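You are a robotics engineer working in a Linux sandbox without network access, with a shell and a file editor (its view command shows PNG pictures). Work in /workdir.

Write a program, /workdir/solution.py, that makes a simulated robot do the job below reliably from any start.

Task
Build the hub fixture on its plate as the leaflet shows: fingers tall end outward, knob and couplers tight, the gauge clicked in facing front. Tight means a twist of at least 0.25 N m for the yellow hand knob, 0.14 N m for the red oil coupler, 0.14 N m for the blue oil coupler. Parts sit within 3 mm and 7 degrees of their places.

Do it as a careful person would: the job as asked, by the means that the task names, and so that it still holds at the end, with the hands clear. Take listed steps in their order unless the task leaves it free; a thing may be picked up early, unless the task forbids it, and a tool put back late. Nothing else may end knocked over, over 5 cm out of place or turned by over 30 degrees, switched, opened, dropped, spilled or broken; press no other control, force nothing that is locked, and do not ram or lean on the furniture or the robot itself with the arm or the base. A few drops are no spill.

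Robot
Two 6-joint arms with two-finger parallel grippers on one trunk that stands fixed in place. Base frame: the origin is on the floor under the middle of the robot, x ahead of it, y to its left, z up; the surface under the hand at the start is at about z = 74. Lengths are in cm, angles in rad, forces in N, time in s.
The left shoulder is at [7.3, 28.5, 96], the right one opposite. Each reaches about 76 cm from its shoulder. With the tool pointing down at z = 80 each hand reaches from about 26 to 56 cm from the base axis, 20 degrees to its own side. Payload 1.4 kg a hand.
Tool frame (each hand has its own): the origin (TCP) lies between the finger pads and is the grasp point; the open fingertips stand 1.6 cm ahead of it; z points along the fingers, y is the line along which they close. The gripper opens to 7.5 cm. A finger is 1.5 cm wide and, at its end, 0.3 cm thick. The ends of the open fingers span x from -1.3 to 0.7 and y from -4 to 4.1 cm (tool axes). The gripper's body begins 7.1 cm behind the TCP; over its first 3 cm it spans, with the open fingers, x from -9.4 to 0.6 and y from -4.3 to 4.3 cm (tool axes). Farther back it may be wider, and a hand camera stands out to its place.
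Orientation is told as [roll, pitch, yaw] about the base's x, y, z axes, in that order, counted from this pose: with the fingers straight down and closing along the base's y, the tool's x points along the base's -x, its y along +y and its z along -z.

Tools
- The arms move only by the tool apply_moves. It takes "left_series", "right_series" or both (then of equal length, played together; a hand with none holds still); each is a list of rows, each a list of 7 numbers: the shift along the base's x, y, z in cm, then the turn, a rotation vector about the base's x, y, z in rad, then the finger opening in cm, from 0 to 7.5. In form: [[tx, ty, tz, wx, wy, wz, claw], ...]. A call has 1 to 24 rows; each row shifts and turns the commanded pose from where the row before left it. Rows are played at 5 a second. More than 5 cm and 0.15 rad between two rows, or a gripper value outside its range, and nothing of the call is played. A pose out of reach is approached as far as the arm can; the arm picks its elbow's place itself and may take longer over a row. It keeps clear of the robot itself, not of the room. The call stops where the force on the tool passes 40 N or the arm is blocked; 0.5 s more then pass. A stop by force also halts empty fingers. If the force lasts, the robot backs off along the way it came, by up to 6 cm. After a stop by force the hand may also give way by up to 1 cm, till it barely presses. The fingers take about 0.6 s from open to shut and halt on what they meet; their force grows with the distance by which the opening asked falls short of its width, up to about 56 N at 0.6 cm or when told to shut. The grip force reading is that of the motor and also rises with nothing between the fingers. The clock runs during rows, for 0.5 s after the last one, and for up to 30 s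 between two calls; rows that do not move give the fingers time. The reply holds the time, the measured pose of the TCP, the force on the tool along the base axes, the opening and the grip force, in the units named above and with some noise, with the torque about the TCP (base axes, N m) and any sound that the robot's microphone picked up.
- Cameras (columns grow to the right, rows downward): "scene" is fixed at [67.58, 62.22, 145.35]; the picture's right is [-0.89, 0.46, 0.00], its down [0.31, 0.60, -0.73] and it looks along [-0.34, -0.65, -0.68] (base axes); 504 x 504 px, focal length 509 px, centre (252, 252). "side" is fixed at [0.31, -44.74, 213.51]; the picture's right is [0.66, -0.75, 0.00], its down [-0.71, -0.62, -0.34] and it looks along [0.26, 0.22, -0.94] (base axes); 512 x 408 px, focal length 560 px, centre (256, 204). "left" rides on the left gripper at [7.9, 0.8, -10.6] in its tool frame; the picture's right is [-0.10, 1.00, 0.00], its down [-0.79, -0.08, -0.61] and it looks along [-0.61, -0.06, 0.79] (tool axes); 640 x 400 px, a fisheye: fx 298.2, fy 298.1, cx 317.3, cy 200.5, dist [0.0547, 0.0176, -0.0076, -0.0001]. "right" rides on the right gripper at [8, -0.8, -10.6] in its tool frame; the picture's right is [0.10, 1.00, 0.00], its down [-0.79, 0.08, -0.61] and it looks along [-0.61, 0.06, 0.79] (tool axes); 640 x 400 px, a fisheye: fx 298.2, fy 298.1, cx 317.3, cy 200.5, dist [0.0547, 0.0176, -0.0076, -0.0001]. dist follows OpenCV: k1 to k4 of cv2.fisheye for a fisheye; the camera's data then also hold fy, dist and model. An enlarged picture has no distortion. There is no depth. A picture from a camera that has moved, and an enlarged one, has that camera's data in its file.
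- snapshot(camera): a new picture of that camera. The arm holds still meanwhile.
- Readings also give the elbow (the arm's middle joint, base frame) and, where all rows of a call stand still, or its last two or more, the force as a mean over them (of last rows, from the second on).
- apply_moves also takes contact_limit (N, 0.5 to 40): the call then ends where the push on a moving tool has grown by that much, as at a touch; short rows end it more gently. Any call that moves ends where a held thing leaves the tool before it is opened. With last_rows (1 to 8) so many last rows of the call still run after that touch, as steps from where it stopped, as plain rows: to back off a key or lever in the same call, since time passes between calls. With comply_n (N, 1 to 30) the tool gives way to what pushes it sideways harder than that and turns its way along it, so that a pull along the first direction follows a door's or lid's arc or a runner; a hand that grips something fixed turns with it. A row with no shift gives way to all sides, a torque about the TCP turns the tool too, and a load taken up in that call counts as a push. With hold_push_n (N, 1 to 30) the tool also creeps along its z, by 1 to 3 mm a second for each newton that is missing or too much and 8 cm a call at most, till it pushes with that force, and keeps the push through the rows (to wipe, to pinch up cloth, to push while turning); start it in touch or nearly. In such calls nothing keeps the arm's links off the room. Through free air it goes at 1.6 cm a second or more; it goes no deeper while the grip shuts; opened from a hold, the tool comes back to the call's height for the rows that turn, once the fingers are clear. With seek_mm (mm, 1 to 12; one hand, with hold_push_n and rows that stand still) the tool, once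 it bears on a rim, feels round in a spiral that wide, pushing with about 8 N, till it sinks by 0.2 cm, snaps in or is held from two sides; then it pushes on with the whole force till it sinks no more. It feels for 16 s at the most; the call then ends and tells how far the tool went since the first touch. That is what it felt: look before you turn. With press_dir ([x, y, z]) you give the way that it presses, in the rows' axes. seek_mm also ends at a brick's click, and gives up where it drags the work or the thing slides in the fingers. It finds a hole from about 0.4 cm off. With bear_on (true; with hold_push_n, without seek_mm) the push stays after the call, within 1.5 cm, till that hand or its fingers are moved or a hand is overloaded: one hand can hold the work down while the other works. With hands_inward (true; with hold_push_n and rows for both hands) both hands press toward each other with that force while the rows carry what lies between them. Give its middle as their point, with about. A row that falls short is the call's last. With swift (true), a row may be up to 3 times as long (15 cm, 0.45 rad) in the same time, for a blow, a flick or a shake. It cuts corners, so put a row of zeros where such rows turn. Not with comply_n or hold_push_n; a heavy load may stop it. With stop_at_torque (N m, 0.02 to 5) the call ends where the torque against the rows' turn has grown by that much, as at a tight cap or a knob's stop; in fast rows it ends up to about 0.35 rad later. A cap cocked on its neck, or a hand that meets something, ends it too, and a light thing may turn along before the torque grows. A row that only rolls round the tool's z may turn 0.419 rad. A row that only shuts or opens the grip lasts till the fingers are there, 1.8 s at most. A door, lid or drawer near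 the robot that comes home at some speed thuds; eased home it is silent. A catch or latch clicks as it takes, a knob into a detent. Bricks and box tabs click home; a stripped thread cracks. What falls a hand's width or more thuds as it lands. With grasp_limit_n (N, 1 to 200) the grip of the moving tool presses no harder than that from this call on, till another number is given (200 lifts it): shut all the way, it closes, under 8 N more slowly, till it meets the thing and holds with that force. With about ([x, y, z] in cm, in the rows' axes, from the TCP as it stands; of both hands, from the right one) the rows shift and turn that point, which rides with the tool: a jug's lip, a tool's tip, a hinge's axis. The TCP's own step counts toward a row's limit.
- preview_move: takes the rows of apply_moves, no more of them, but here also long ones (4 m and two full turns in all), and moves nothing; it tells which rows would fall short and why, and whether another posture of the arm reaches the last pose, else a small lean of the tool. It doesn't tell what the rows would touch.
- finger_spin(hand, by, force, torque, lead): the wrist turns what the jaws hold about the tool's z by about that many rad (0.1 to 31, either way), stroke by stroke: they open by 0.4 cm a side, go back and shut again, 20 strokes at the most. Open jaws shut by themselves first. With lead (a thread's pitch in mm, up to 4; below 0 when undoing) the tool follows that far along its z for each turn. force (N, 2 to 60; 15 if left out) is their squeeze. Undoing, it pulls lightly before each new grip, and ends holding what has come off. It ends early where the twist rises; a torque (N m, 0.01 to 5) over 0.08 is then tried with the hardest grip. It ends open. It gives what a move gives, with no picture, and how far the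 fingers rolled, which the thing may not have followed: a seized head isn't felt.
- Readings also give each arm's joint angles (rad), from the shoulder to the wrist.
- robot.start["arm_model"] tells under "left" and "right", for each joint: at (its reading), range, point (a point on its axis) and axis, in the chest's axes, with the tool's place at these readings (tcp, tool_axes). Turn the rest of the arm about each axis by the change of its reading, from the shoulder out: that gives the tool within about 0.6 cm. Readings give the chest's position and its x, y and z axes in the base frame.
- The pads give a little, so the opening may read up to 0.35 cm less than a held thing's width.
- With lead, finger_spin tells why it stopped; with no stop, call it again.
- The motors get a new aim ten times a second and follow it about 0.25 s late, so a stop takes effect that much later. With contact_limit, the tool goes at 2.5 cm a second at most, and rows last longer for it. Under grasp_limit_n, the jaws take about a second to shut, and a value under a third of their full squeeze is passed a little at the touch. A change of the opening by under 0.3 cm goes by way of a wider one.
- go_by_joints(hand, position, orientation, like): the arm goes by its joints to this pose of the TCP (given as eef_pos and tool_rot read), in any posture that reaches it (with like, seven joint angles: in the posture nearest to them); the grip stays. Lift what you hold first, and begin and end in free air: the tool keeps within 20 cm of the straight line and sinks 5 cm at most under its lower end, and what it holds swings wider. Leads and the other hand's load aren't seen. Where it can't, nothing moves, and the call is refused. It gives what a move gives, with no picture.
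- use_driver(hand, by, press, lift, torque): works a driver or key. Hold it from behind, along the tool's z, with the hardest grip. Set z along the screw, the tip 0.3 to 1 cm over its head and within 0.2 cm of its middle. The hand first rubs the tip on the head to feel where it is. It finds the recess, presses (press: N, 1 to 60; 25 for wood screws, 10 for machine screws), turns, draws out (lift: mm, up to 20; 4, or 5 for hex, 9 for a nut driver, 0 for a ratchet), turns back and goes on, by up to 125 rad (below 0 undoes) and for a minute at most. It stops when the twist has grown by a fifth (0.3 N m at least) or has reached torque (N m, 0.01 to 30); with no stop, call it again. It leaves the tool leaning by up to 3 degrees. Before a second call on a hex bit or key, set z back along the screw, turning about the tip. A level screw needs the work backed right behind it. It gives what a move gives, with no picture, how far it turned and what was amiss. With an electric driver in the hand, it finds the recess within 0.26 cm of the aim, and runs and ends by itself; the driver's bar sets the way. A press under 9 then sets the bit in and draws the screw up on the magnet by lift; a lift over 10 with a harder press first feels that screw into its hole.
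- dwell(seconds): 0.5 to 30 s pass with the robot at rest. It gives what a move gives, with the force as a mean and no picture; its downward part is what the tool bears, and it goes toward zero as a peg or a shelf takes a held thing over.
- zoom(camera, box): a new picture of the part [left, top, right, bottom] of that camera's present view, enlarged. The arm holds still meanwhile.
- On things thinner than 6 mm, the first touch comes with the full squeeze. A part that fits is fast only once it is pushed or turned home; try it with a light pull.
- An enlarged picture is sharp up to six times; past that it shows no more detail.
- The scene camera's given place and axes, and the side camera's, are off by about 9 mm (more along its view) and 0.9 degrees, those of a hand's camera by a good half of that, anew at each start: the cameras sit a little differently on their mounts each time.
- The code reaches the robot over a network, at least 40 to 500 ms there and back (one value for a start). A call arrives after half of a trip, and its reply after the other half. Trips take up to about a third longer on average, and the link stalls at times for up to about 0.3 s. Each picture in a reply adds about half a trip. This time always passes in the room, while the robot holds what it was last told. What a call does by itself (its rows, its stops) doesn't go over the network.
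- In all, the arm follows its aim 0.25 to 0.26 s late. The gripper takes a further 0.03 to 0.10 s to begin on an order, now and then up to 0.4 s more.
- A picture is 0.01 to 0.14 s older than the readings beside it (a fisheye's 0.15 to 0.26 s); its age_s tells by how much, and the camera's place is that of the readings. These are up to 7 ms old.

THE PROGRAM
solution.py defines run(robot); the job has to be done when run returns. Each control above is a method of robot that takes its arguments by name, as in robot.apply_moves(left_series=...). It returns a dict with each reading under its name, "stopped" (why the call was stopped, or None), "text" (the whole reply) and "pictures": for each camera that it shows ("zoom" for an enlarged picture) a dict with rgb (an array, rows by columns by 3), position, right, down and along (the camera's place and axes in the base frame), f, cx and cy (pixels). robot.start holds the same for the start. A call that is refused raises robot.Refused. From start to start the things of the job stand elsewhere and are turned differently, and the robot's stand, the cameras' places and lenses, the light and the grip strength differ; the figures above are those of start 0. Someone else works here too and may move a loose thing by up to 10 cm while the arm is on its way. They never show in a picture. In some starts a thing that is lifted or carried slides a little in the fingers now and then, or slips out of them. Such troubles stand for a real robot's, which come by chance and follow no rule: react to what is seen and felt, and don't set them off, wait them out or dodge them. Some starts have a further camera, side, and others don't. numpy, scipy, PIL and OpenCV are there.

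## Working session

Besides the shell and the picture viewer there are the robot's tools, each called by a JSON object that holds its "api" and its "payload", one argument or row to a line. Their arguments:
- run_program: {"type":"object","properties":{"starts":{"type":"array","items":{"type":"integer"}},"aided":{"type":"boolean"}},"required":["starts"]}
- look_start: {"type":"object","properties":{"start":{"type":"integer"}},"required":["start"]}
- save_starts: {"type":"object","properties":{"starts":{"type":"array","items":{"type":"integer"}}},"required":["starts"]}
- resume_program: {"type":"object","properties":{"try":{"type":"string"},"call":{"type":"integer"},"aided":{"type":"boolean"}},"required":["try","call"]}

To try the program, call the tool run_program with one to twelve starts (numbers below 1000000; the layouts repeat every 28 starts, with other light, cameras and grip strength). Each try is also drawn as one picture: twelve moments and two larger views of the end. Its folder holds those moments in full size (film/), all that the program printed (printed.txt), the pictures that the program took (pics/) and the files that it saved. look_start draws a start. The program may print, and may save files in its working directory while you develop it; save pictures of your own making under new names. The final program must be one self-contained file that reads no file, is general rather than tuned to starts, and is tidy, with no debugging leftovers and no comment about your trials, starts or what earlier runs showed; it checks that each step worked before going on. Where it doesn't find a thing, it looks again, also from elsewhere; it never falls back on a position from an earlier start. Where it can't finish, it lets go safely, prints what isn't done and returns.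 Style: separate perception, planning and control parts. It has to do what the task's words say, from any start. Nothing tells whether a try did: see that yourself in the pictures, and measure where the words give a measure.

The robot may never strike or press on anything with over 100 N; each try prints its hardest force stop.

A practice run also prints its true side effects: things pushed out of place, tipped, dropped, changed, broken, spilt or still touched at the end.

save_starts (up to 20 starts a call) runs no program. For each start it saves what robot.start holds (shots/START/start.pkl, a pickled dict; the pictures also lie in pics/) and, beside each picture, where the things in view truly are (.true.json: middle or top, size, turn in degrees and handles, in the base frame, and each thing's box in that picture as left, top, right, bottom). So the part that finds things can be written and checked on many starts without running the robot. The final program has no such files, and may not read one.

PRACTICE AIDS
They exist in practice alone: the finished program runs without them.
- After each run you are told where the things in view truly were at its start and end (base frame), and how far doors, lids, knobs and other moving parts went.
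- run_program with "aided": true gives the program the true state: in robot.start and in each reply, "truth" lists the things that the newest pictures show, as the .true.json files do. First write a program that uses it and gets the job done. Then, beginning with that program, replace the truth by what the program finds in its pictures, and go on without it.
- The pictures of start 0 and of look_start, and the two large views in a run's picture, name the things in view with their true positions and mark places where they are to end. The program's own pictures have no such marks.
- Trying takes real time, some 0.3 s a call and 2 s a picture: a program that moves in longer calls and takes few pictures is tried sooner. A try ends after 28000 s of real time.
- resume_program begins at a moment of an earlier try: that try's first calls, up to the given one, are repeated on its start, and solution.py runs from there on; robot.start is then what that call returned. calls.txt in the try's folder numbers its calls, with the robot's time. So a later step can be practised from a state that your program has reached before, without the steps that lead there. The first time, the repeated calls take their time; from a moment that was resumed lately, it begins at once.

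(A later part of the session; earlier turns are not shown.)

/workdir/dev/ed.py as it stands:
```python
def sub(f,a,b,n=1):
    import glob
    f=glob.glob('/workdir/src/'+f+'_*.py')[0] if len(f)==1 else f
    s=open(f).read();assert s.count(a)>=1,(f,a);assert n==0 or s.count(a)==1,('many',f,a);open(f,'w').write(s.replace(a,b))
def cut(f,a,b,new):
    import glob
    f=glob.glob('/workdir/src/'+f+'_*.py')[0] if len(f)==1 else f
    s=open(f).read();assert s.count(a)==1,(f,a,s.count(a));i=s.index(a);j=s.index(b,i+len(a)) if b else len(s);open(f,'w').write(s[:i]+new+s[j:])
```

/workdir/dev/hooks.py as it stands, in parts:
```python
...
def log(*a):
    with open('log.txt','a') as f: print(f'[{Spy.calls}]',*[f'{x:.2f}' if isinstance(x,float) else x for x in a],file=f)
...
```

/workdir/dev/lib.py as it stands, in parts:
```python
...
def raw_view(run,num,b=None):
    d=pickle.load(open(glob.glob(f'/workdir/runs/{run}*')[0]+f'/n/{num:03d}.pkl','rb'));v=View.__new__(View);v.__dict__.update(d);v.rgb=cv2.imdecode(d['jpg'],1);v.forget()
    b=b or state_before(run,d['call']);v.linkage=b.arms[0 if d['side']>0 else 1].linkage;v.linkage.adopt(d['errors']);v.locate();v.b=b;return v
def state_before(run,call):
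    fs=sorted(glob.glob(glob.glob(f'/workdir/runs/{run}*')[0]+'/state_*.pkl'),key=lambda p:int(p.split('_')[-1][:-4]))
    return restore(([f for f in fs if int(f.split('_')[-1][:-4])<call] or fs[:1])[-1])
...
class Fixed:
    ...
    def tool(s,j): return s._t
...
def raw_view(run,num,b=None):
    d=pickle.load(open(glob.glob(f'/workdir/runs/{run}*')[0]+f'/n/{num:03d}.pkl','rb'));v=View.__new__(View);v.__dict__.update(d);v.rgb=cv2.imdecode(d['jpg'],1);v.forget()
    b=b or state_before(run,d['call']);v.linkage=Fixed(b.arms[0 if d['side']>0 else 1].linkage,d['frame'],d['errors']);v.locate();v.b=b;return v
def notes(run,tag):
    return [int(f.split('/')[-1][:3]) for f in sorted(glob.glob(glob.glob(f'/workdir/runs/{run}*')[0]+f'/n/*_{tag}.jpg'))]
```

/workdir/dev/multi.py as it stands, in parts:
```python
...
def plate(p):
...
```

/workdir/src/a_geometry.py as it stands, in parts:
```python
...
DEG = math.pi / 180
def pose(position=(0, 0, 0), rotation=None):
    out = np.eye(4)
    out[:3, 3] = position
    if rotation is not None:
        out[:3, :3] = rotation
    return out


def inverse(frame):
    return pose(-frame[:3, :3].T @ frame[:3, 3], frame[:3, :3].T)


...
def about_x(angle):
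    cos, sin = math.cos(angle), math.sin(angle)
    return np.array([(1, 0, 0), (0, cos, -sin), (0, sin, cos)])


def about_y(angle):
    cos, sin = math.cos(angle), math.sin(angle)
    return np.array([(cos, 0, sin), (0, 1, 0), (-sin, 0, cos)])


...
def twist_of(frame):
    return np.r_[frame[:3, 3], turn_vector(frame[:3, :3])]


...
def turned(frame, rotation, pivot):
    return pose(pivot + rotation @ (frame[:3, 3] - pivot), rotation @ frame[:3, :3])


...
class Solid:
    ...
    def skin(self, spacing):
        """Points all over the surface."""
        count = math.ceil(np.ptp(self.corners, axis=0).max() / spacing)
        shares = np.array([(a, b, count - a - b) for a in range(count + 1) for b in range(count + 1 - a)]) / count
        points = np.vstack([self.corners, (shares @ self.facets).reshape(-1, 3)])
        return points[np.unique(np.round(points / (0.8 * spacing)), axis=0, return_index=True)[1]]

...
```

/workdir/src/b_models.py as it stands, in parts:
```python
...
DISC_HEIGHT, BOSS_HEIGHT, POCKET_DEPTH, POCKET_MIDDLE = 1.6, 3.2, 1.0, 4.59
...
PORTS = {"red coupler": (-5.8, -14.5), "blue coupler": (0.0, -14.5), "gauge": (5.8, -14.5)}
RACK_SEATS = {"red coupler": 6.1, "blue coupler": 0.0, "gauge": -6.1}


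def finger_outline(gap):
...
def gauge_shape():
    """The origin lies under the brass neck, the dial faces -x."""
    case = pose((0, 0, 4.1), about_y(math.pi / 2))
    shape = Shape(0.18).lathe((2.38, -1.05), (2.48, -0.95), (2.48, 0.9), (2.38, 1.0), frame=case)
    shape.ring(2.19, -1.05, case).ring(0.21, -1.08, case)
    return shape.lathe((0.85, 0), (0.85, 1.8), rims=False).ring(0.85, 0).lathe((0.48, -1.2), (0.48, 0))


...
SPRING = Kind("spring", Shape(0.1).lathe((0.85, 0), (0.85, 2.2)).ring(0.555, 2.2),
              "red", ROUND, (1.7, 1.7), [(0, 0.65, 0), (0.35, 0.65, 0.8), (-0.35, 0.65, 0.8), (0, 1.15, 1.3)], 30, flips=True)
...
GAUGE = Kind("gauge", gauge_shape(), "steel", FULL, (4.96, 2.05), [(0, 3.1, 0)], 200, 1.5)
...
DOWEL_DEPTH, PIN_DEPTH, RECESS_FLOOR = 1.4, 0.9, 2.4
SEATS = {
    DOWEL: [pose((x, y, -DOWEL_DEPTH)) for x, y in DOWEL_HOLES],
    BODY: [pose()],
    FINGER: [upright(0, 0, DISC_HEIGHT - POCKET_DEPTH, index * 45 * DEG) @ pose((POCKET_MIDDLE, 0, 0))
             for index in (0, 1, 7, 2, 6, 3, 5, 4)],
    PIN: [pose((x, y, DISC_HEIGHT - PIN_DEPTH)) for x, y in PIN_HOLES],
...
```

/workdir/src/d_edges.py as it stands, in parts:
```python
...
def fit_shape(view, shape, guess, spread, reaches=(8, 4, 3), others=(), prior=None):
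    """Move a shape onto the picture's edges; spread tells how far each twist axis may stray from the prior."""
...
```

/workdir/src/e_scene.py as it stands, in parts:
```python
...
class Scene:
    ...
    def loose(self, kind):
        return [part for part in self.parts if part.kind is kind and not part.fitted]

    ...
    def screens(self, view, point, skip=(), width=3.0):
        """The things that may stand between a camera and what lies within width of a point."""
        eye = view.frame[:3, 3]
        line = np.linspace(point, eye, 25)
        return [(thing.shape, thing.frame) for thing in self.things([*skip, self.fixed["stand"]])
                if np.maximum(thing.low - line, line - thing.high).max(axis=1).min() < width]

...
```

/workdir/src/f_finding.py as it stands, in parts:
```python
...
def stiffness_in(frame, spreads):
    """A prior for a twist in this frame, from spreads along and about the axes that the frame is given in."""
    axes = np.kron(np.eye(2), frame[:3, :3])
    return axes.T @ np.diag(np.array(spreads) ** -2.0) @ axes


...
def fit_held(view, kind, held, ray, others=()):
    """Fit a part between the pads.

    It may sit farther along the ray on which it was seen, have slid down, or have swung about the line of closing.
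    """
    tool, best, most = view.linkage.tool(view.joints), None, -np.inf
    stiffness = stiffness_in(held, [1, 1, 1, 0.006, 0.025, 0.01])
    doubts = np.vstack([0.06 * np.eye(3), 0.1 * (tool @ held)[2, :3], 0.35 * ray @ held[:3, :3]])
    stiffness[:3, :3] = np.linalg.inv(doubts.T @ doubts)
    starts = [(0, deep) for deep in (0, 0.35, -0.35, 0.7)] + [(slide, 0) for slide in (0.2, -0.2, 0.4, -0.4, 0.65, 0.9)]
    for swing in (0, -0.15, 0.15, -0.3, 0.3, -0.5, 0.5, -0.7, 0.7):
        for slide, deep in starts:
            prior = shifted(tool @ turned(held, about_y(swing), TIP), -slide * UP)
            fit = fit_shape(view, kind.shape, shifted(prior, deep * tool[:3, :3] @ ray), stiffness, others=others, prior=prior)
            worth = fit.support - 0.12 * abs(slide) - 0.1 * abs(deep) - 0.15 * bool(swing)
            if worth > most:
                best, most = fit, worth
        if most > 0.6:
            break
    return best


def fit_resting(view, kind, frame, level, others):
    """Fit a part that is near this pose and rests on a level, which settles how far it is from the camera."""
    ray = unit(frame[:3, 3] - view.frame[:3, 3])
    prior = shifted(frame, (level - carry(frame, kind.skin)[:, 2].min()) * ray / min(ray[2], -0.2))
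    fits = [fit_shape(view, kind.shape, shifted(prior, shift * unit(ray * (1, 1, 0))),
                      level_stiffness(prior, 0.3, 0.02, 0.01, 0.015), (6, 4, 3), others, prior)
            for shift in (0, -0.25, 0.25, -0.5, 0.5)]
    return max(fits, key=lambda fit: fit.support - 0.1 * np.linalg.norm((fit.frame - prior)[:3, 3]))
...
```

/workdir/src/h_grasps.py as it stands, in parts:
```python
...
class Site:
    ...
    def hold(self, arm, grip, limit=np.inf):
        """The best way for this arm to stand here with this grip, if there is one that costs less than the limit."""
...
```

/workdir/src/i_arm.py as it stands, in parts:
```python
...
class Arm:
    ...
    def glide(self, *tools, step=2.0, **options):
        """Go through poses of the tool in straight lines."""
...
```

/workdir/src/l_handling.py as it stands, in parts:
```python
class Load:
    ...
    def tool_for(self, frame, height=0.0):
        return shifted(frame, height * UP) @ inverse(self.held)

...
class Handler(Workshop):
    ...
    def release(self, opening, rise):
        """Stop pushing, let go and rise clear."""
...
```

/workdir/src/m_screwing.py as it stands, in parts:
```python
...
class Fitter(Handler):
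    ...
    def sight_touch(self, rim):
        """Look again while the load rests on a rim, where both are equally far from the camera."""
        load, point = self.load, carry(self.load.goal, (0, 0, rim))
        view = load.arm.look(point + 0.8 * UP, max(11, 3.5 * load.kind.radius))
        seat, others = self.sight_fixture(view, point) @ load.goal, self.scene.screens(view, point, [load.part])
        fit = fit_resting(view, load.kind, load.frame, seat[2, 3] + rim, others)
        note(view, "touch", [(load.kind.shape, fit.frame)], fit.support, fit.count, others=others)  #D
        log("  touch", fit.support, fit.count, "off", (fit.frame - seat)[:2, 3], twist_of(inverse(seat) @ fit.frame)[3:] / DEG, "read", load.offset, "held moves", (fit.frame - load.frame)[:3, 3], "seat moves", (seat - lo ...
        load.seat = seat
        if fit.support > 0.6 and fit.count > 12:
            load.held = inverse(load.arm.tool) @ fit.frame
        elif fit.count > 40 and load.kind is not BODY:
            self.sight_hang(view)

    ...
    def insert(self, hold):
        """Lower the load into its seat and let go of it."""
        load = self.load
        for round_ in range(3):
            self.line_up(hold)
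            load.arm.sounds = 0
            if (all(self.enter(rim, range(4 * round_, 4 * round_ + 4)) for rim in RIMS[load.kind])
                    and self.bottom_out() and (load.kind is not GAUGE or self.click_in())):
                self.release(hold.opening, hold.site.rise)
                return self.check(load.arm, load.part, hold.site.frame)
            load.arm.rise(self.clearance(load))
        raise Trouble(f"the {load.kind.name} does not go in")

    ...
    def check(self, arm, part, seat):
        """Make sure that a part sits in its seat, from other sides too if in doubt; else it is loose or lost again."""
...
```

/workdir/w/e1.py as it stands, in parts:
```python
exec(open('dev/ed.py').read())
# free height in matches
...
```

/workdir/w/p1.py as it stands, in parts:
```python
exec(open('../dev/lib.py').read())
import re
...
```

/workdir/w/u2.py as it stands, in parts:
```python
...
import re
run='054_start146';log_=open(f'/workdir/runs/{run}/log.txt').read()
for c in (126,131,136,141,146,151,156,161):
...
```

View /workdir/w/a.png

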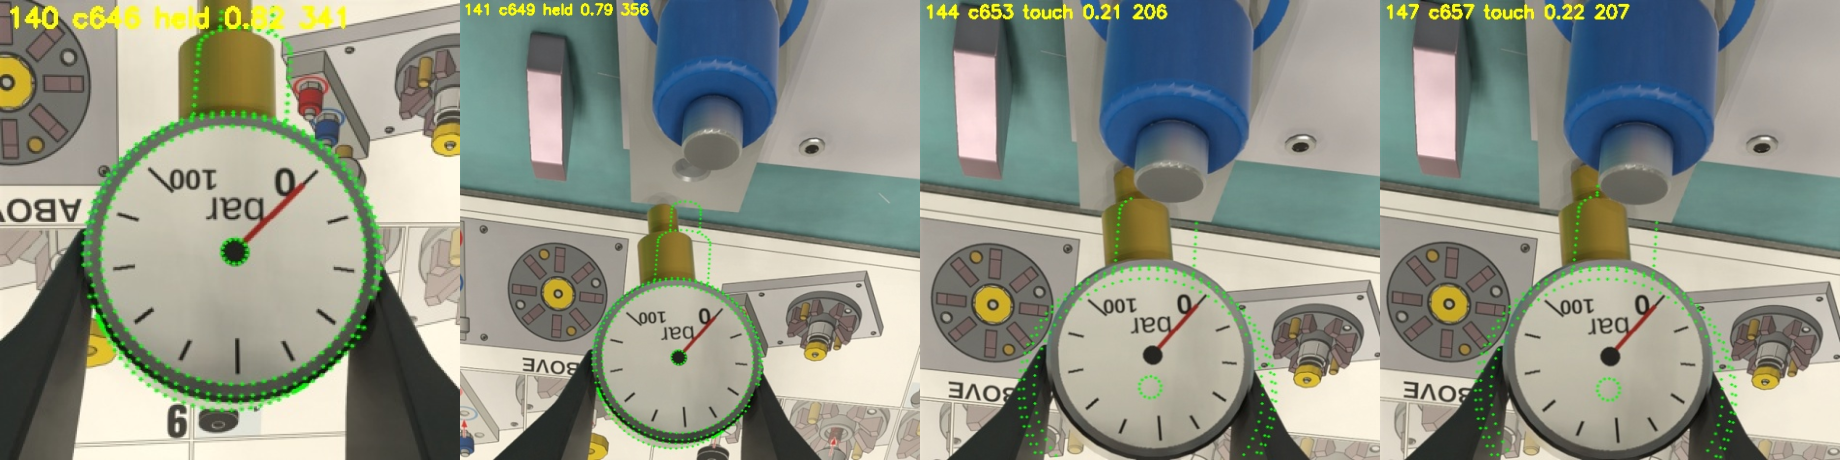

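```bash
cd /workdir && cat > w/e16c.py <<'EOF'
exec(open('dev/ed.py').read())
sub('m','''        fit = fit_resting(view, load.kind, load.frame, seat[2, 3] + rim, others)''','''        fit = fit_resting(view, load.kind, load.frame, seat[2, 3] + load.kind.skin[:, 2].min() + rim, others)''')
sub('m','''        """Lower the load into its seat and let go of it."""
''','''        """Lower the load into its seat and let go of it.

        The spring is let go a little higher, since fingertips that open in the body's recess would wedge there.
        """
''')
sub('m','''                self.release(hold.opening, hold.site.rise)
                return self.check(''','''                if load.kind is SPRING:
                    load.arm.glide(load.tool_for(load.seat, BOSS_HEIGHT - RECESS_FLOOR), step=0.4, free=False)
                    log("  raised", load.offset)  #D
                self.release(hold.opening, hold.site.rise)
                return self.check(''')
sub('b','''    case = pose((0, 0, 4.1), about_y(math.pi / 2))''','''    case = pose(DIAL, about_y(math.pi / 2))''')
sub('b','''RACK_SEATS = {"red coupler": 6.1, "blue coupler": 0.0, "gauge": -6.1}
''','''RACK_SEATS = {"red coupler": 6.1, "blue coupler": 0.0, "gauge": -6.1}
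DIAL = np.array([0.0, 0.0, 4.1])
''')
sub('f','''        if most > 0.6:
            break
    return best
''','''        if most > 0.6:
            break
    return fit_rolled(view, best, stiffness, others) if kind is GAUGE else best


def fit_rolled(view, fit, stiffness, others):
    """This fit of the gauge, or a better one in which its round case has rolled between the pads."""
    rolls = [turned(pose(), about_x(sign * degrees * DEG), DIAL) for degrees in (2, 4, 6, 8, 11, 14) for sign in (1, -1)]
    rolled = max((fit_shape(view, GAUGE.shape, fit.frame @ roll, stiffness, (6, 4, 3), others) for roll in rolls),
                 key=lambda each: each.support)
    return rolled if rolled.support > fit.support + 0.025 else fit
''')
EOF
python w/e16c.py; cd w; cat > k2.py <<'EOF'
exec(open('../dev/lib.py').read())
for run in sorted(glob.glob('/workdir/runs/05[67]_*')):
    run=os.path.basename(run);lines=open(f'/workdir/runs/{run}/log.txt').read().split('\n')
    c0=[int(l[1:l.index(']')]) for l in lines if '== plan gauge' in l]
    if not c0: continue
    b=state_before(run,c0[0]+1);out=[]
    for n in notes(run,'held')[-22:]:
        d=pickle.load(open(f'/workdir/runs/{run}/n/{n:03d}.pkl','rb'))
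        if d['call']<c0[0] or len(out)>7: continue
        v=raw_view(run,n,b);fr=d['frames'][0];held=inverse(v.linkage.tool(0))@fr
        st=stiffness_in(held,[0.1,0.1,0.1,0.006,0.025,0.01])
        f=fit_shape(v,GAUGE.shape,fr,st,(4,3))
        r=fit_rolled(v,f,st,())
        out.append(f"{d['call']}: {f.support:.2f}>{r.support:.2f} {twist_of(inverse(f.frame)@r.frame)[3]/DEG:.1f}")
    print(run,' | '.join(out),flush=True)
    for n in notes(run,'touch')[-14:][:5]:
        d=pickle.load(open(f'/workdir/runs/{run}/n/{n:03d}.pkl','rb'))
        if d['call']<c0[0]: continue
        v=raw_view(run,n,b);fr=pickle.load(open(f'/workdir/runs/{run}/n/{n+1:03d}.pkl','rb'))['frames'][0]
        seat=b.scene.plate@SEATS[GAUGE][0]
        f=fit_resting(v,GAUGE,fr,seat[2,3],b.scene.screens(v,seat[:3,3],b.scene.loose(GAUGE)))
        print('    touch',d['call'],round(f.support,2),f.count,(f.frame-fr)[:3,3],(f.frame-seat)[:3,3])
EOF
timeout 500 python k2.py
```

```text
056_start170 734: 0.89>0.89 0.0 | 737: 0.81>0.81 0.0
056_start171 634: 0.91>0.91 0.0 | 637: 0.84>0.84 0.0
056_start173 966: 0.89>0.89 0.0 | 969: 0.51>0.51 0.0
056_start174 697: 0.87>0.87 0.0 | 700: 0.78>0.78 0.0 | 704: 0.76>0.76 0.0
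    touch 704 0.67 307 [ 0.013  0.001 -0.12 ] [0.258 0.007 1.236]
056_start175 727: 0.94>0.94 0.0 | 730: 0.90>0.90 0.0
056_start176 869: 0.90>0.90 0.0 | 872: 0.87>0.87 0.0
056_start177 823: 0.88>0.88 0.0 | 826: 0.86>0.86 0.0
056_start178 724: 0.88>0.88 0.0 | 727: 0.83>0.83 0.0
056_start179 754: 0.92>0.92 0.0 | 757: 0.87>0.87 0.0
056_start180 812: 0.91>0.91 0.0 | 815: 0.84>0.84 0.0
056_start181 904: 0.82>0.86 1.1 | 907: 0.83>0.83 0.0
057_start172 574: 0.86>0.86 0.0 | 577: 0.89>0.89 0.0 | 602: 0.80>0.88 2.0 | 605: 0.86>0.93 1.9
057_start173 646: 0.79>0.85 2.3 | 649: 0.81>0.86 2.3 | 671: 0.79>0.87 2.1 | 674: 0.81>0.85 2.2
057_start178 563: 0.90>0.90 0.0 | 566: 0.83>0.83 0.0 | 591: 0.73>0.73 0.0 | 595: 0.61>0.61 0.0 | 602: 0.64>0.64 0.0 | 608: 0.64>0.64 0.0 | 615: 0.69>0.69 0.0 | 619: 0.64>0.64 0.0
057_start181 646: 0.82>0.86 -4.4 | 649: 0.80>0.86 -8.5 | 653: 0.79>0.79 0.0 | 657: 0.77>0.82 -8.4 | 661: 0.77>0.82 -8.4 | 665: 0.77>0.77 0.0 | 669: 0.81>0.85 -8.5 | 673: 0.77>0.82 -8.5
    touch 619 0.49 258 [-0.591  0.005  0.245] [-0.766 -0.035  1.207]
    touch 623 0.45 258 [-0.53  -0.008  0.229] [-0.699 -0.034  1.219]
    touch 653 0.46 275 [-0.513 -0.058  0.247] [-0.72   0.063  1.207]
    touch 657 0.43 274 [-0.445 -0.064  0.212] [-0.682 -0.055  1.206]
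    touch 661 0.43 269 [-0.524 -0.074  0.233] [-0.714  0.069  1.21 ]
```

```bash
cd /workdir && ls && ls src dev && wc -l src/* && cat dev/mk.sh && ls runs | tail -20
```

```text
__pycache__
dev
pics
runs
shots
solution.py
src
start0
w
dev:
L.sh
at.py
base.py
dragtest.py
drop.py
e1.py
e10.py
e11.py
e12.py
e13.py
e14.py
e2.py
e3.py
e4.py
e5.py
e6.py
e7.py
e8.py
e9.py
ed.py
hooks.py
lib.py
mk.sh
mon.sh
multi.py
screwtest.py
show.py
sum.py

src:
a_geometry.py
b_models.py
c_linkage.py
d_edges.py
e_scene.py
f_finding.py
g_planning.py
h_grasps.py
i_arm.py
k_job.py
l_handling.py
m_screwing.py
n_run.py
   252 src/a_geometry.py
   268 src/b_models.py
   148 src/c_linkage.py
   264 src/d_edges.py
   138 src/e_scene.py
   329 src/f_finding.py
    80 src/g_planning.py
   329 src/h_grasps.py
   167 src/i_arm.py
   196 src/k_job.py
   284 src/l_handling.py
   328 src/m_screwing.py
   123 src/n_run.py
  2906 total
#!/bin/bash
cd /workdir; cat src/*.py "$@" > solution.py; python -m py_compile solution.py && wc -l solution.py
055_start141
055_start146
055_start159
056_start170
056_start171
056_start172
056_start173
056_start174
056_start175
056_start176
056_start177
056_start178
056_start179
056_start180
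056_start181
057_start172
057_start173
057_start176
057_start178
057_start181
```

```bash
cd /workdir && cat src/n_run.py && cat dev/hooks.py
```

```text
class Builder(Fitter):
    """Goes through the leaflet's steps in their order."""

    def __init__(self, robot):
        super().__init__(robot)
        self.vetted = {}

    def due(self, kind):
        """The loose parts of a kind; if some have strayed onto the fixture, only those."""
        loose = self.scene.loose(kind)
        return [part for part in loose if np.linalg.norm((part.frame - self.scene.plate)[:2, 3]) < 8] or loose

    def plan(self, kind):
        """The next move: one for a part of this kind, unless a later part must first be put within reach."""
        scene = self.scene
        for part in scene.parts:
            if (not part.fitted and part.kind is not kind and len(part.failed) + len(part.blocked) < 3
                    and np.linalg.norm(part.middle - self.vetted.get(part, 0)) > 1.5):
                move = plan_rescue(self.arms, scene, part)
                if move.take:
                    return move
                self.vetted[part] = part.middle
        for bold, seat in itertools.product((False, True), scene.open_seats(kind)):
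            move = plan_move(self.arms, self.due(kind), Site(scene, kind, seat, seat=True, bold=bold), bold)
            if move.take:
                return move
        return NO_MOVE

    def unjam(self, kind):
        """No move is known for the parts that are due: look at one of them anew, or else draw one out."""
        for part in self.due(kind):
            if not part.confirmed:
                return self.reconsider(self.busy, part)
            jammed = not (stands(part.frame) and Site(self.scene, kind, part.frame, part=part, bold=True).holds(self.arms))
            if jammed and self.draw_out(part):
                return
        for part in self.scene.loose(kind):
            self.forget(part)
        raise Hopeless(f"no way is found to bring a {kind.name} to its place")

    def carry_out(self, move):
        """Take a part and leave it on the table or in its seat."""
        arm, part, leave = move.take.arm, move.take.site.part, move.leave
        log("== plan", part.kind.name, move.cost, arm.side, move.take.opening, "tilt", math.acos(min(1, -(move.leave.frame @ move.leave.grip.tool)[2, 2])) / DEG, move.take.grip.cost, "up", (move.leave.frame - move.leave.site.frame)[2, 3], "roll", lean_of(move.leave.frame) / DEG, "direct" if move.leave.site.seat else "relay", part.frame[:3, 3], lean_of(part.frame) / DEG)  #D
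        if not self.take(move.take) or self.screw_on():
            return
        self.lift_off(move.take.site)
        if np.linalg.norm((self.load.grip.tool - leave.grip.tool)[:3], axis=0).max() > 0.3:
            leave.site.skip.append(part)
            leave = leave.site.hold(arm, self.load.grip) or leave
            log("  new leave", leave.cost, leave is move.leave)  #D
        if not leave.site.seat:
            self.set_down(leave)
        elif part.kind in TIGHT:
            self.screw_in(leave)
        else:
            self.insert(leave)

    def advance(self, kind):
        """Make one move toward fitting the parts of this kind."""
        if not self.scene.loose(kind):
            self.search()
            if not self.scene.loose(kind):
                raise Hopeless(f"no {kind.name} is to be found")
        move = self.plan(kind)
        if not move.take:
            return self.unjam(kind)
        try:
            self.carry_out(move)
        except Trouble:
            move.take.site.part.failed.append(move.take.grip.tool)
            raise
        if kind is FINGER and not self.scene.open_seats(kind):
            self.review(kind)

    def step(self, kind):
        """Fit all parts of a kind, getting over troubles as long as there is hope."""
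        troubled, hope = False, 3
        for _ in range(18 + 4 * COUNTS[kind]):
            try:
                if troubled:
                    self.recover()
                troubled = False
                if not self.scene.open_seats(kind) or not hope:
                    break
                checkpoint(self)  #D
                self.advance(kind)
            except Trouble as trouble:
                print(f"{kind.name}: {trouble}")
                log("!!", trouble)  #D
                troubled, hope = True, hope - isinstance(trouble, Hopeless)
        if self.scene.open_seats(kind):
            raise Trouble(f"giving up on the {kind.name}")

    def build(self):
        self.survey()
        for kind in SEATS:
            self.step(kind)

    def withdraw(self):
        """Leave nothing in the hands and take both arms away from the work."""
        if self.load:
            self.last_seen = None
            self.recover()
        for arm in sorted(self.arms, key=lambda arm: arm is not self.busy):
            self.park(arm)

    def undone(self):
        if "plate" not in self.scene.fixed:
            return [kind.name for kind in SEATS]
        return [f"{len(self.scene.open_seats(kind))} x {kind.name}" for kind in SEATS if self.scene.open_seats(kind)]


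def run(robot):
    Spy.robot, robot = robot, Spy()  #D
    builder = Builder(robot)
    for stage in (builder.build, builder.withdraw):
        try:
            stage()
        except (Trouble, robot.Refused) as trouble:
            print(trouble)
    undone = builder.undone()
    print("not done: " + ", ".join(undone) if undone else "the fixture is built")
import pickle,time,os
np.set_printoptions(precision=3,suppress=True,linewidth=200)
_notes=[0]
def note(view,tag,items,*info,others=()):
    im=cv2.resize(view.rgb[...,::-1],None,fx=1,fy=1);im=cv2.LUT(im,(255*(np.arange(256)/255)**0.8).astype(np.uint8))
    for k,(shape,frame) in enumerate(items):
        if frame is None: continue
        _,px,_,_=seen_edges(view,shape,inverse(view.frame)@frame,others)
        for p in px: cv2.circle(im,(int(round(p[0]*16)),int(round(p[1]*16))),13,[(0,255,0),(0,0,255),(255,0,255),(0,255,255)][k%4],-1,cv2.LINE_AA,4)
    cv2.putText(im,f'{_notes[0]} c{Spy.calls} {tag} '+' '.join(f'{x:.2f}' if isinstance(x,float) else str(x) for x in info),(4,18),0,0.6,(0,255,255),2)
    os.makedirs('n',exist_ok=True);cv2.imwrite(f'n/{_notes[0]:03d}_{tag.replace(" ","_")}.jpg',im);raw=dict(jpg=cv2.imencode('.jpg',view.rgb,[cv2.IMWRITE_JPEG_QUALITY,96,cv2.IMWRITE_JPEG_SAMPLING_FACTOR,cv2.IMWRITE_JPEG_SAMPLING_FACTOR_444])[1],call=Spy.calls,frames=[f for _,f in items],side=view.linkage and view.linkage.mirror,errors=view.linkage and view.linkage.errors,**{k:getattr(view,k) for k in 'height width focal centre distortion given frame joints gap table_hues'.split()});pickle.dump(raw,open(f'n/{_notes[0]:03d}.pkl','wb'));_notes[0]+=1
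def log(*a):
    with open('log.txt','a') as f: print(f'[{Spy.calls}]',*[f'{x:.2f}' if isinstance(x,float) else x for x in a],file=f)
class Spy:
    calls=0;robot=None;truth=None
    def __getattr__(self,name):
        if name.startswith('__'): raise AttributeError(name)
        f=getattr(Spy.robot,name)
        if not callable(f) or name=='Refused': return f
        def call(**k):
            r=f(**k);Spy.calls+=1
            if r.get('stopped'): log('  stopped:',name,r['stopped'])
            if r.get('truth'): Spy.truth=r['truth']
            if r.get('heard'): log('  heard:',r['heard'])
            return r
        return call
_named={k:v for k,v in globals().items() if isinstance(v,(Shape,Kind))}
_named.update({k+'.shape':v.shape for k,v in list(_named.items()) if isinstance(v,Kind)})
_ids={id(v):k for k,v in _named.items()}
class _P(pickle.Pickler):
    def persistent_id(self,o):
        if isinstance(o,View): o.forget()
        if isinstance(o,Spy): return 'spy'
        if isinstance(o,type) and o.__name__ in globals() and globals()[o.__name__] is o: return 'class:'+o.__name__
        return _ids.get(id(o))
class _U(pickle.Unpickler):
    def persistent_load(self,k): return Spy() if k=='spy' else globals()[k[6:]] if k.startswith('class:') else _named[k]
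def checkpoint(state,tag=''):
    with open(f'state_{Spy.calls}.pkl','wb') as f: _P(f).dump((Spy.calls,state))
    log('checkpoint',tag,'cpu',time.process_time(),'MB',__import__('resource').getrusage(0).ru_maxrss//1024,time.strftime('%H:%M:%S'))
def restore(path):
    Spy.calls,state=_U(open(path,'rb')).load();return state
```

```bash
cd /workdir && cat src/i_arm.py src/k_job.py
```

```text
# =============================================================================
# Control: one arm with its gripper and camera
# =============================================================================

RUN_UP = np.array([0.012, 0, 0, 0, 0.012, 0.012])
TIP = np.array([0.0, 0.0, 1.2])
DETAIL = 38.0
FRICTION_LAG = np.array([0.005, 0.013, 0.007, 0.006, 0.006, 0.005])


class Trouble(Exception):
    """A step that cannot be done as planned."""


class Stopped(Trouble):
    """The robot has cut a call short."""


class Hopeless(Trouble):
    """A step for which no way is known at all."""


def told_tool(reply, side):
    rotation = Rotation.from_euler("xyz", reply[side + "_tool_rot"]).as_matrix() @ TOOL_DOWN
    return pose(reply[side + "_eef_pos"], rotation)


class Arm:
    """Moves an arm along joint paths, leading each joint by the lag that its friction causes."""

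    def __init__(self, robot, side):
        self.robot, self.side = robot, side
        self.lens = View(robot.start["pictures"][side])
        self.linkage = Linkage(side, inverse(told_tool(robot.start, side)) @ self.lens.given)
        self._read(robot.start)
        self.opening, self.table_hues = OPEN, table_hues(self.lens, np.float32((0.42, 0.04, 4.9)))
        self.point, self.lift, self.sag, self.sounds = TIP, 0.0, np.zeros(6), 0
        self.resume()

    def _read(self, reply):
        self.reply = reply
        self.joints = self.linkage.told_joints(told_tool(reply, self.side))
        self.gap = reply[self.side + "_finger_gap"]

    @property
    def tool(self):
        return self.linkage.tool(self.joints)

    @property
    def torque(self):
        """The torque on the tool about the upright, in N m."""
        return self.reply[self.side + "_wrist_torque"][2]

    def resume(self):
        """Go on from where the arm stands, as the robot does after it has cut a call short."""
        self.command, self.heading = self.joints.copy(), np.zeros(6)

    def _rows(self, start, end):
        """The fewest even steps between two joint commands that rows can take."""
        for count in itertools.count(1):
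            aims = np.linspace(start, end, count + 1)
            tools = [self.linkage.told_pose(aim) for aim in aims]
            steps = np.array([np.r_[(after - before)[:3, 3], turn_vector(after[:3, :3] @ before[:3, :3].T)]
                              for before, after in zip(tools, tools[1:])])
            if (np.linalg.norm(steps.reshape(-1, 2, 3), axis=2) < (4.9, 0.148)).all():
                return [step + [float(self.opening)] for step in steps.tolist()], list(aims[1:])

    def play(self, commands, **options):
        """Send joint commands as rows."""
        pieces = [self._rows(start, end) for start, end in zip([self.command] + list(commands), commands)]
        rows, aims = (sum(lists, []) for lists in zip(*pieces))
        for first in range(0, len(rows), 24):
            self._read(self.robot.apply_moves(**{self.side + "_series": rows[first:first + 24]}, **options))
            self.command = aims[min(first + 24, len(rows)) - 1]
            self.sounds += bool(self.reply.get("heard"))
            if self.reply["stopped"]:
                self.resume()
                raise Stopped(self.reply["stopped"])

    def follow(self, path, free=True, **options):
        """Go through the joint readings of the path; in free air the sag is learnt on the way."""
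        if min(map(self.linkage.margin, path)) < min(0.0, self.linkage.margin(self.joints)) - 0.03:
            raise Trouble(f"a pose is out of the {self.side} arm's reach")
        commands, last = [], self.joints
        for joints in path:
            self.heading = np.where(np.abs(joints - last) > 0.001, np.sign(joints - last), self.heading)
            lead = self.linkage.give(joints, self.point, self.lift * UP) if self.lift else 0
            commands.append(np.clip(joints + self.sag + lead + FRICTION_LAG * self.heading,
                                    JOINT_LOW - (0, 0, 0.1, 0, 0, 0), JOINT_HIGH))
            last = joints
        self.play(commands + commands[-1:], **options)
        if free and np.abs(last - self.joints).max() > 0.06:
            log("  resume", last - self.joints)  #D
            self.command, self.heading = self.joints + self.sag, np.zeros(6)
        elif free:
            sag = self.sag + 0.6 * (last - self.joints)
            self.sag = np.clip(sag, -0.04, 0.04)
            self.command = self.command + self.sag - sag

    def glide(self, *tools, step=2.0, **options):
        """Go through poses of the tool in straight lines."""
        path = []
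        for start, end in zip((self.tool, *tools), tools):
            shift, swing = np.linalg.norm(twist_of(inverse(start) @ end).reshape(2, 3), axis=1)
            count = max(1, math.ceil(max(shift / step, swing / 0.1)))
            path += [self.linkage.joints(blend(start, end, (index + 1) / count)) for index in range(count)]
        self.follow(path, **options)

    def descend(self, tool, high, low=0.0, step=0.45, free=True, way=UP):
        """Come down in a straight line from high above a pose to low above it.

        The joints that stand still on the way down are first run up to their places from one side.
        """
        def above(height):
            return self.linkage.joints(shifted(tool, height * way))

        lift = max(0.0, min(0.7, tool[2, 3] + high - self.tool[2, 3]))
        path = [self.linkage.joints(shifted(self.tool, lift * way))]
        path += [above(high) - share * RUN_UP for share in (1, 0.5, 0)]
        path += [above(height) for height in np.linspace(high, low, 1 + math.ceil((high - low) / step))[1:]]
        self.follow(path, free=free)

    def rise(self, height):
        """Go straight up, as far as the arm's reach lets it; gives whether the tool has come along."""
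        start, ups = self.tool, np.linspace(0, height, 1 + math.ceil(height))[1:]
        path = [self.linkage.joints(shifted(start, up * UP)) for up in ups]
        least = min(0.0, self.linkage.margin(self.joints) - 0.02)
        path = list(itertools.takewhile(lambda joints: self.linkage.margin(joints) > least, path))
        if path:
            self.follow(path)
        return not path or (self.tool - start)[2, 3] > 0.4 * ups[len(path) - 1]

    def grip(self, opening, force=200):
        self.opening = float(np.clip(opening, 0, OPEN))
        self.play([self.command] * 3, grasp_limit_n=force)

    def _shoot(self, point, width):
        if point is None:
            return View(self.robot.snapshot(camera=self.side)["pictures"][self.side])
        whole = self.lens
        whole.frame = self.linkage.camera(self.joints)
        size = np.array([whole.width, whole.height])
        half = 0.5 * width * whole.focal[0] / np.linalg.norm(point - whole.frame[:3, 3])
        half = int(np.clip(half, 40, size.min() / 2))
        centre = np.clip(whole.project(point), half, size - half).astype(int)
        box = [*(centre - half).tolist(), *(centre + half).tolist()]
        return View(self.robot.zoom(camera=self.side, box=box)["pictures"]["zoom"])

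    def look(self, point=None, width=10.0):
        """A picture of the hand's camera, enlarged to about this width around the point if one is given.

        A picture is older than its readings, so it is taken again if they show that the arm had not come to rest.
        """
        for _ in range(4):
            view, before = self._shoot(point, width), self.tool
            self.joints = self.linkage.told_joints(view.given @ inverse(self.linkage.told_mount))
            if np.linalg.norm((self.tool - before)[:3, 3]) < 0.13:
                break
            log("  moving", (self.tool - before)[:3, 3])  #D
        self.table_hues = table_hues(view, self.table_hues)
        view.linkage, view.joints, view.gap, view.table_hues = self.linkage, self.joints, self.gap, self.table_hues
        view.locate()
        if point is not None and view.scale_at(point) > DETAIL:
            view.shrink(DETAIL / view.scale_at(point))
        return view


# =============================================================================
# The job
# =============================================================================

BENCH_SPOTS = [(-2, 20), (12, 8), (10, 33), (-4, 40), (-18, 30), (-16, 8),
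               (-16, -14), (-3, -25), (12, -17), (12, -38), (-3, -44), (-18, -38)]


class Workshop:
    """Both arms and the scene: moving about, looking and calibrating."""

    def __init__(self, robot):
        self.arms = [Arm(robot, "right"), Arm(robot, "left")]
        self.scene, self.sightings, self.views, self.busy = Scene(), [], [], None
        self.working, self.inspected = False, []

    def travel(self, arm, goal, load=None, skip=()):
        """Take an arm through free air, with the other one out of the way."""
        if self.busy not in (None, arm):
            self.park(self.busy)
        self.busy = arm
        for _ in range(3):
            gap = max(arm.gap, arm.opening)
            arm.follow(plan_route(self.scene, arm.linkage, arm.joints, goal, gap, load, skip))
            if np.abs(arm.joints - goal).max() < 0.06:
                return
        raise Trouble(f"the {arm.side} arm does not get where it should")

    def park(self, arm):
        self.busy = None
        self.travel(arm, PARKED)
        self.busy = None

    def visit(self, arm, joints):
        """Take an arm to a viewpoint, if there is one; gives whether it has got there."""
        if joints is None:
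            return False
        try:
            self.travel(arm, joints)
        except Trouble as trouble:
            print(trouble)
            log("!!", trouble)  #D
            return False
        return True

    def note_plate(self, view, fit):
        if fit.support > 0.55 and fit.count > 200:
            self.sightings.append(Sighting(view.linkage, view.joints, inverse(view.frame) @ fit.frame, fit.information))
            plate = self.scene.plate if "plate" in self.scene.fixed else upright(
                *fit.frame[:2, 3], TABLE_Z + PLATE_THICKNESS, yaw_of(fit.frame))
            self.scene.set_plate(calibrate([arm.linkage for arm in self.arms], self.sightings, plate, 2))
            return True
        return False

    def sight_plate(self, arm):
        view = arm.look()
        self.views.append(view)
        fit = Fit(None)
        if "plate" in self.scene.fixed:
            fit = fit_shape(view, PLATE, self.scene.plate, [1] * 3 + [0.03] * 3, (16, 8, 4, 3))
        if fit.support < 0.7:
            fit = max(fit, find_plate(view), key=lambda fit: fit.support * fit.count)
        view.forget()
        note(view, "plate", [(PLATE, fit.frame)], fit.support, fit.count)  #D
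        return self.note_plate(view, fit)

    def first_sight(self, arm):
        """Look round from high above the table until the plate shows, and measure the camera's mount."""
        linkage, seen = arm.linkage, False
        for attempt, (y, x) in enumerate(itertools.product((-8, -22, 2, -34), (40, 33))):
            if "plate" in self.scene.fixed:
                joints = plan_view(self.scene, linkage, carry(self.scene.plate, (0, -4, 0.5)), 36, 60 * DEG,
                                   0.2 * attempt * (-1) ** attempt)
            else:
                joints = linkage.joints(tool_pose((x, y, 99), 0.3 * linkage.mirror, 0.25))
            if self.visit(arm, joints):
                if not linkage.mount_information.any():
                    measure_mount(arm.look(carry(arm.tool, (0, 0, -0.5)), 14), arm.tool)
                seen = self.sight_plate(arm) or seen
                if seen and linkage.mount_information.any():
                    return
        raise Trouble(f"the {arm.side} camera does not find the plate")

    def set_up(self, arm):
        """Calibrate an arm by views of the plate from all round."""
        self.first_sight(arm)
        for distance, elevation, swing in ((32, 65, 0), (27, 75, 50), (30, 80, 105), (26, 50, 30), (25, 80, 0),
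                                           (26, 50, -30), (27, 75, -50), (30, 80, -105)):
            if self.visit(arm, plan_view(self.scene, arm.linkage, carry(self.scene.plate, (0, -4, 0.5)),
                                         distance, elevation * DEG, swing * DEG)):
                self.sight_plate(arm)

    def missing(self):
        return [kind for kind, count in COUNTS.items() if sum(part.kind is kind for part in self.scene.parts) < count]

    def scan(self, arm, reach=40):
        """Zoom in on whatever this camera shows that is not known yet, and take in the parts among it."""
        scene, view, doubtful = self.scene, arm.look(), []
        for pixel, kinds in strange_patches(view, scene, self.missing(), reach):
            kinds = [kind for kind in kinds if kind in self.missing()]
            point = view.on_level(pixel, scene.level_at(view, pixel) + 1.5)
            if not kinds or self.dismissed(point):
                continue
            close = arm.look(point, max(9, 3.6 * max(kind.radius for kind in kinds)))
            match = identify(close, scene, close.project(point), kinds)
            note(close, "scan", [(match.kind.shape, match.seen)] if match.kind else [], match.kind and match.kind.name, match.score)  #D
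            if match.score > SURE and stands(match.frame) and not self.working:
                scene.admit(match)
            elif match.score > (0.35 if self.working else SURE - 0.06):
                doubtful.append(match)
        self.inspect(arm, doubtful)

    def comb(self, swing):
        """Go over the plate piece by piece for parts that are too much like it in colour to stand out."""
        scene, target = self.scene, carry(self.scene.plate, (0, -4, 0.5))
        kinds, matches = [kind for kind in self.missing() if kind.colour in ("steel", "black")], []
        if kinds and self.visit(self.busy, plan_view(scene, self.busy.linkage, target, 28, 80 * DEG, swing, skip=scene.parts)):
            for x, y in itertools.product(np.linspace(-6.3, 6.3, 4), np.linspace(-14.5, 6.5, 6)):
                point = carry(scene.plate, (x, y, 1.5))
                close = self.busy.look(point, 8 + 2 * max(kind.radius for kind in kinds))
                matches.append(identify(close, scene, close.project(point), kinds, radius=3.0))
                match = matches[-1]; note(close, "comb", [(match.kind.shape, match.seen)] if match.kind else [], match.kind and match.kind.name, match.score)  #D
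            self.inspect(self.busy, [match for match in sorted(matches, key=by_score)[-4:] if match.score > 0.3])

    def dismissed(self, point):
        return sum(np.linalg.norm((point - spot)[:2]) < 2.5 for spot in self.inspected) > 1

    def inspect(self, arm, matches):
        """Take in those of the seeming parts that a look from several sides bears out."""
        for match in sorted(matches, key=by_score, reverse=True):
            point = carry(match.frame, match.kind.middle)
            if (match.kind in self.missing() and not self.dismissed(point)
                    and all(np.linalg.norm(part.middle - point) > 1.2 for part in self.scene.parts)):
                self.inspected.append(point)
                match = self.examine(arm, match.kind, match.frame)
                if credible(match):
                    self.scene.admit(match, perched=True)

    def examine(self, arm, kind, guess, skip=()):
        """How a part that may have tumbled rests near a guessed pose, as seen from above and from two sides."""
        scene, point, views = self.scene, carry(guess, kind.middle), []
        for swing, elevation in ((0, 80), (50, 55), (-50, 55)):
            if self.visit(arm, plan_view(scene, arm.linkage, point + 0.7 * UP, 21, elevation * DEG, swing * DEG,
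                                         skip=[scene.fixed["plate"], *skip])):
                views.append(arm.look(point, max(12, 3.6 * kind.radius)))
        match = match_tumbled(views, scene, kind, guess, skip) if views else NO_MATCH
        for view in views: note(view, "examine", [(kind.shape, match.seen), (kind.shape, None), (None, guess)][:2], kind.name, match.score, match.support)  #D
        log("examine", kind.name, len(views), match.score, match.support, match.kind and (carry(match.seen, kind.middle), match.seen[2, :3], "settled", match.frame is not match.seen), "guess", point, guess[2, :3])  #D
        return match

    def go_above(self, arm, point, skip=()):
        """Take the arm's camera close above a point, if it can get there."""
        self.visit(arm, plan_view(self.scene, arm.linkage, point, 22, 75 * DEG, 0.0, skip=[self.scene.fixed["plate"], *skip]))

    def sweep(self, spots, swing=0.0, elevation=85 * DEG):
        """Look down at spots of the bench, given in the plate's axes, while parts are missing."""
        for x, y in spots:
            target = carry(self.scene.plate, (x, y, 0.5))
            for arm in sorted(self.arms, key=lambda arm: np.linalg.norm(target - arm.linkage.shoulder)
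                              - 8 * (arm is self.busy)) if self.missing() else ():
                heading = math.atan2(*(target - arm.linkage.shoulder)[1::-1])
                if self.visit(arm, plan_view(self.scene, arm.linkage, target, 30, elevation, swing - heading,
                                             skip=self.scene.things([self.scene.fixed["stand"]]))):
                    self.scan(arm)
                    break

    def survey(self):
        right, left = self.arms
        scene = self.scene
        self.park(left)
        self.set_up(right)
        self.set_up(left)
        for view in self.views:
            view.locate()
        leaflet = find_leaflet(self.views, scene)
        if leaflet is not None:
            scene.fixed["leaflet"] = Thing(LEAFLET, leaflet)
        self.views = []
        for kind in (RED_COUPLER, BLUE_COUPLER, GAUGE):
            scene.parts.append(Thing(kind.shape, scene.rack_seat(kind.name), kind))
        self.search()
        self.working = True

    def search(self, near=None):
        """Look for the parts that are missing: first round a point, then all over the bench, from side after side."""
        self.inspected = []
        if near is not None:
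            x, y = carry(inverse(self.scene.plate), near)[:2]
            self.sweep([(x, y), (x - 7, y + 9), (x + 7, y + 9), (x + 7, y - 9), (x - 7, y - 9)])
        for swing, elevation in ((0, 85), (50, 70), (-50, 70)):
            self.sweep(BENCH_SPOTS, swing * DEG, elevation * DEG)
            if self.working:
                self.comb(swing * DEG)
        log("missing", [kind.name for kind in self.missing()])  #D
```

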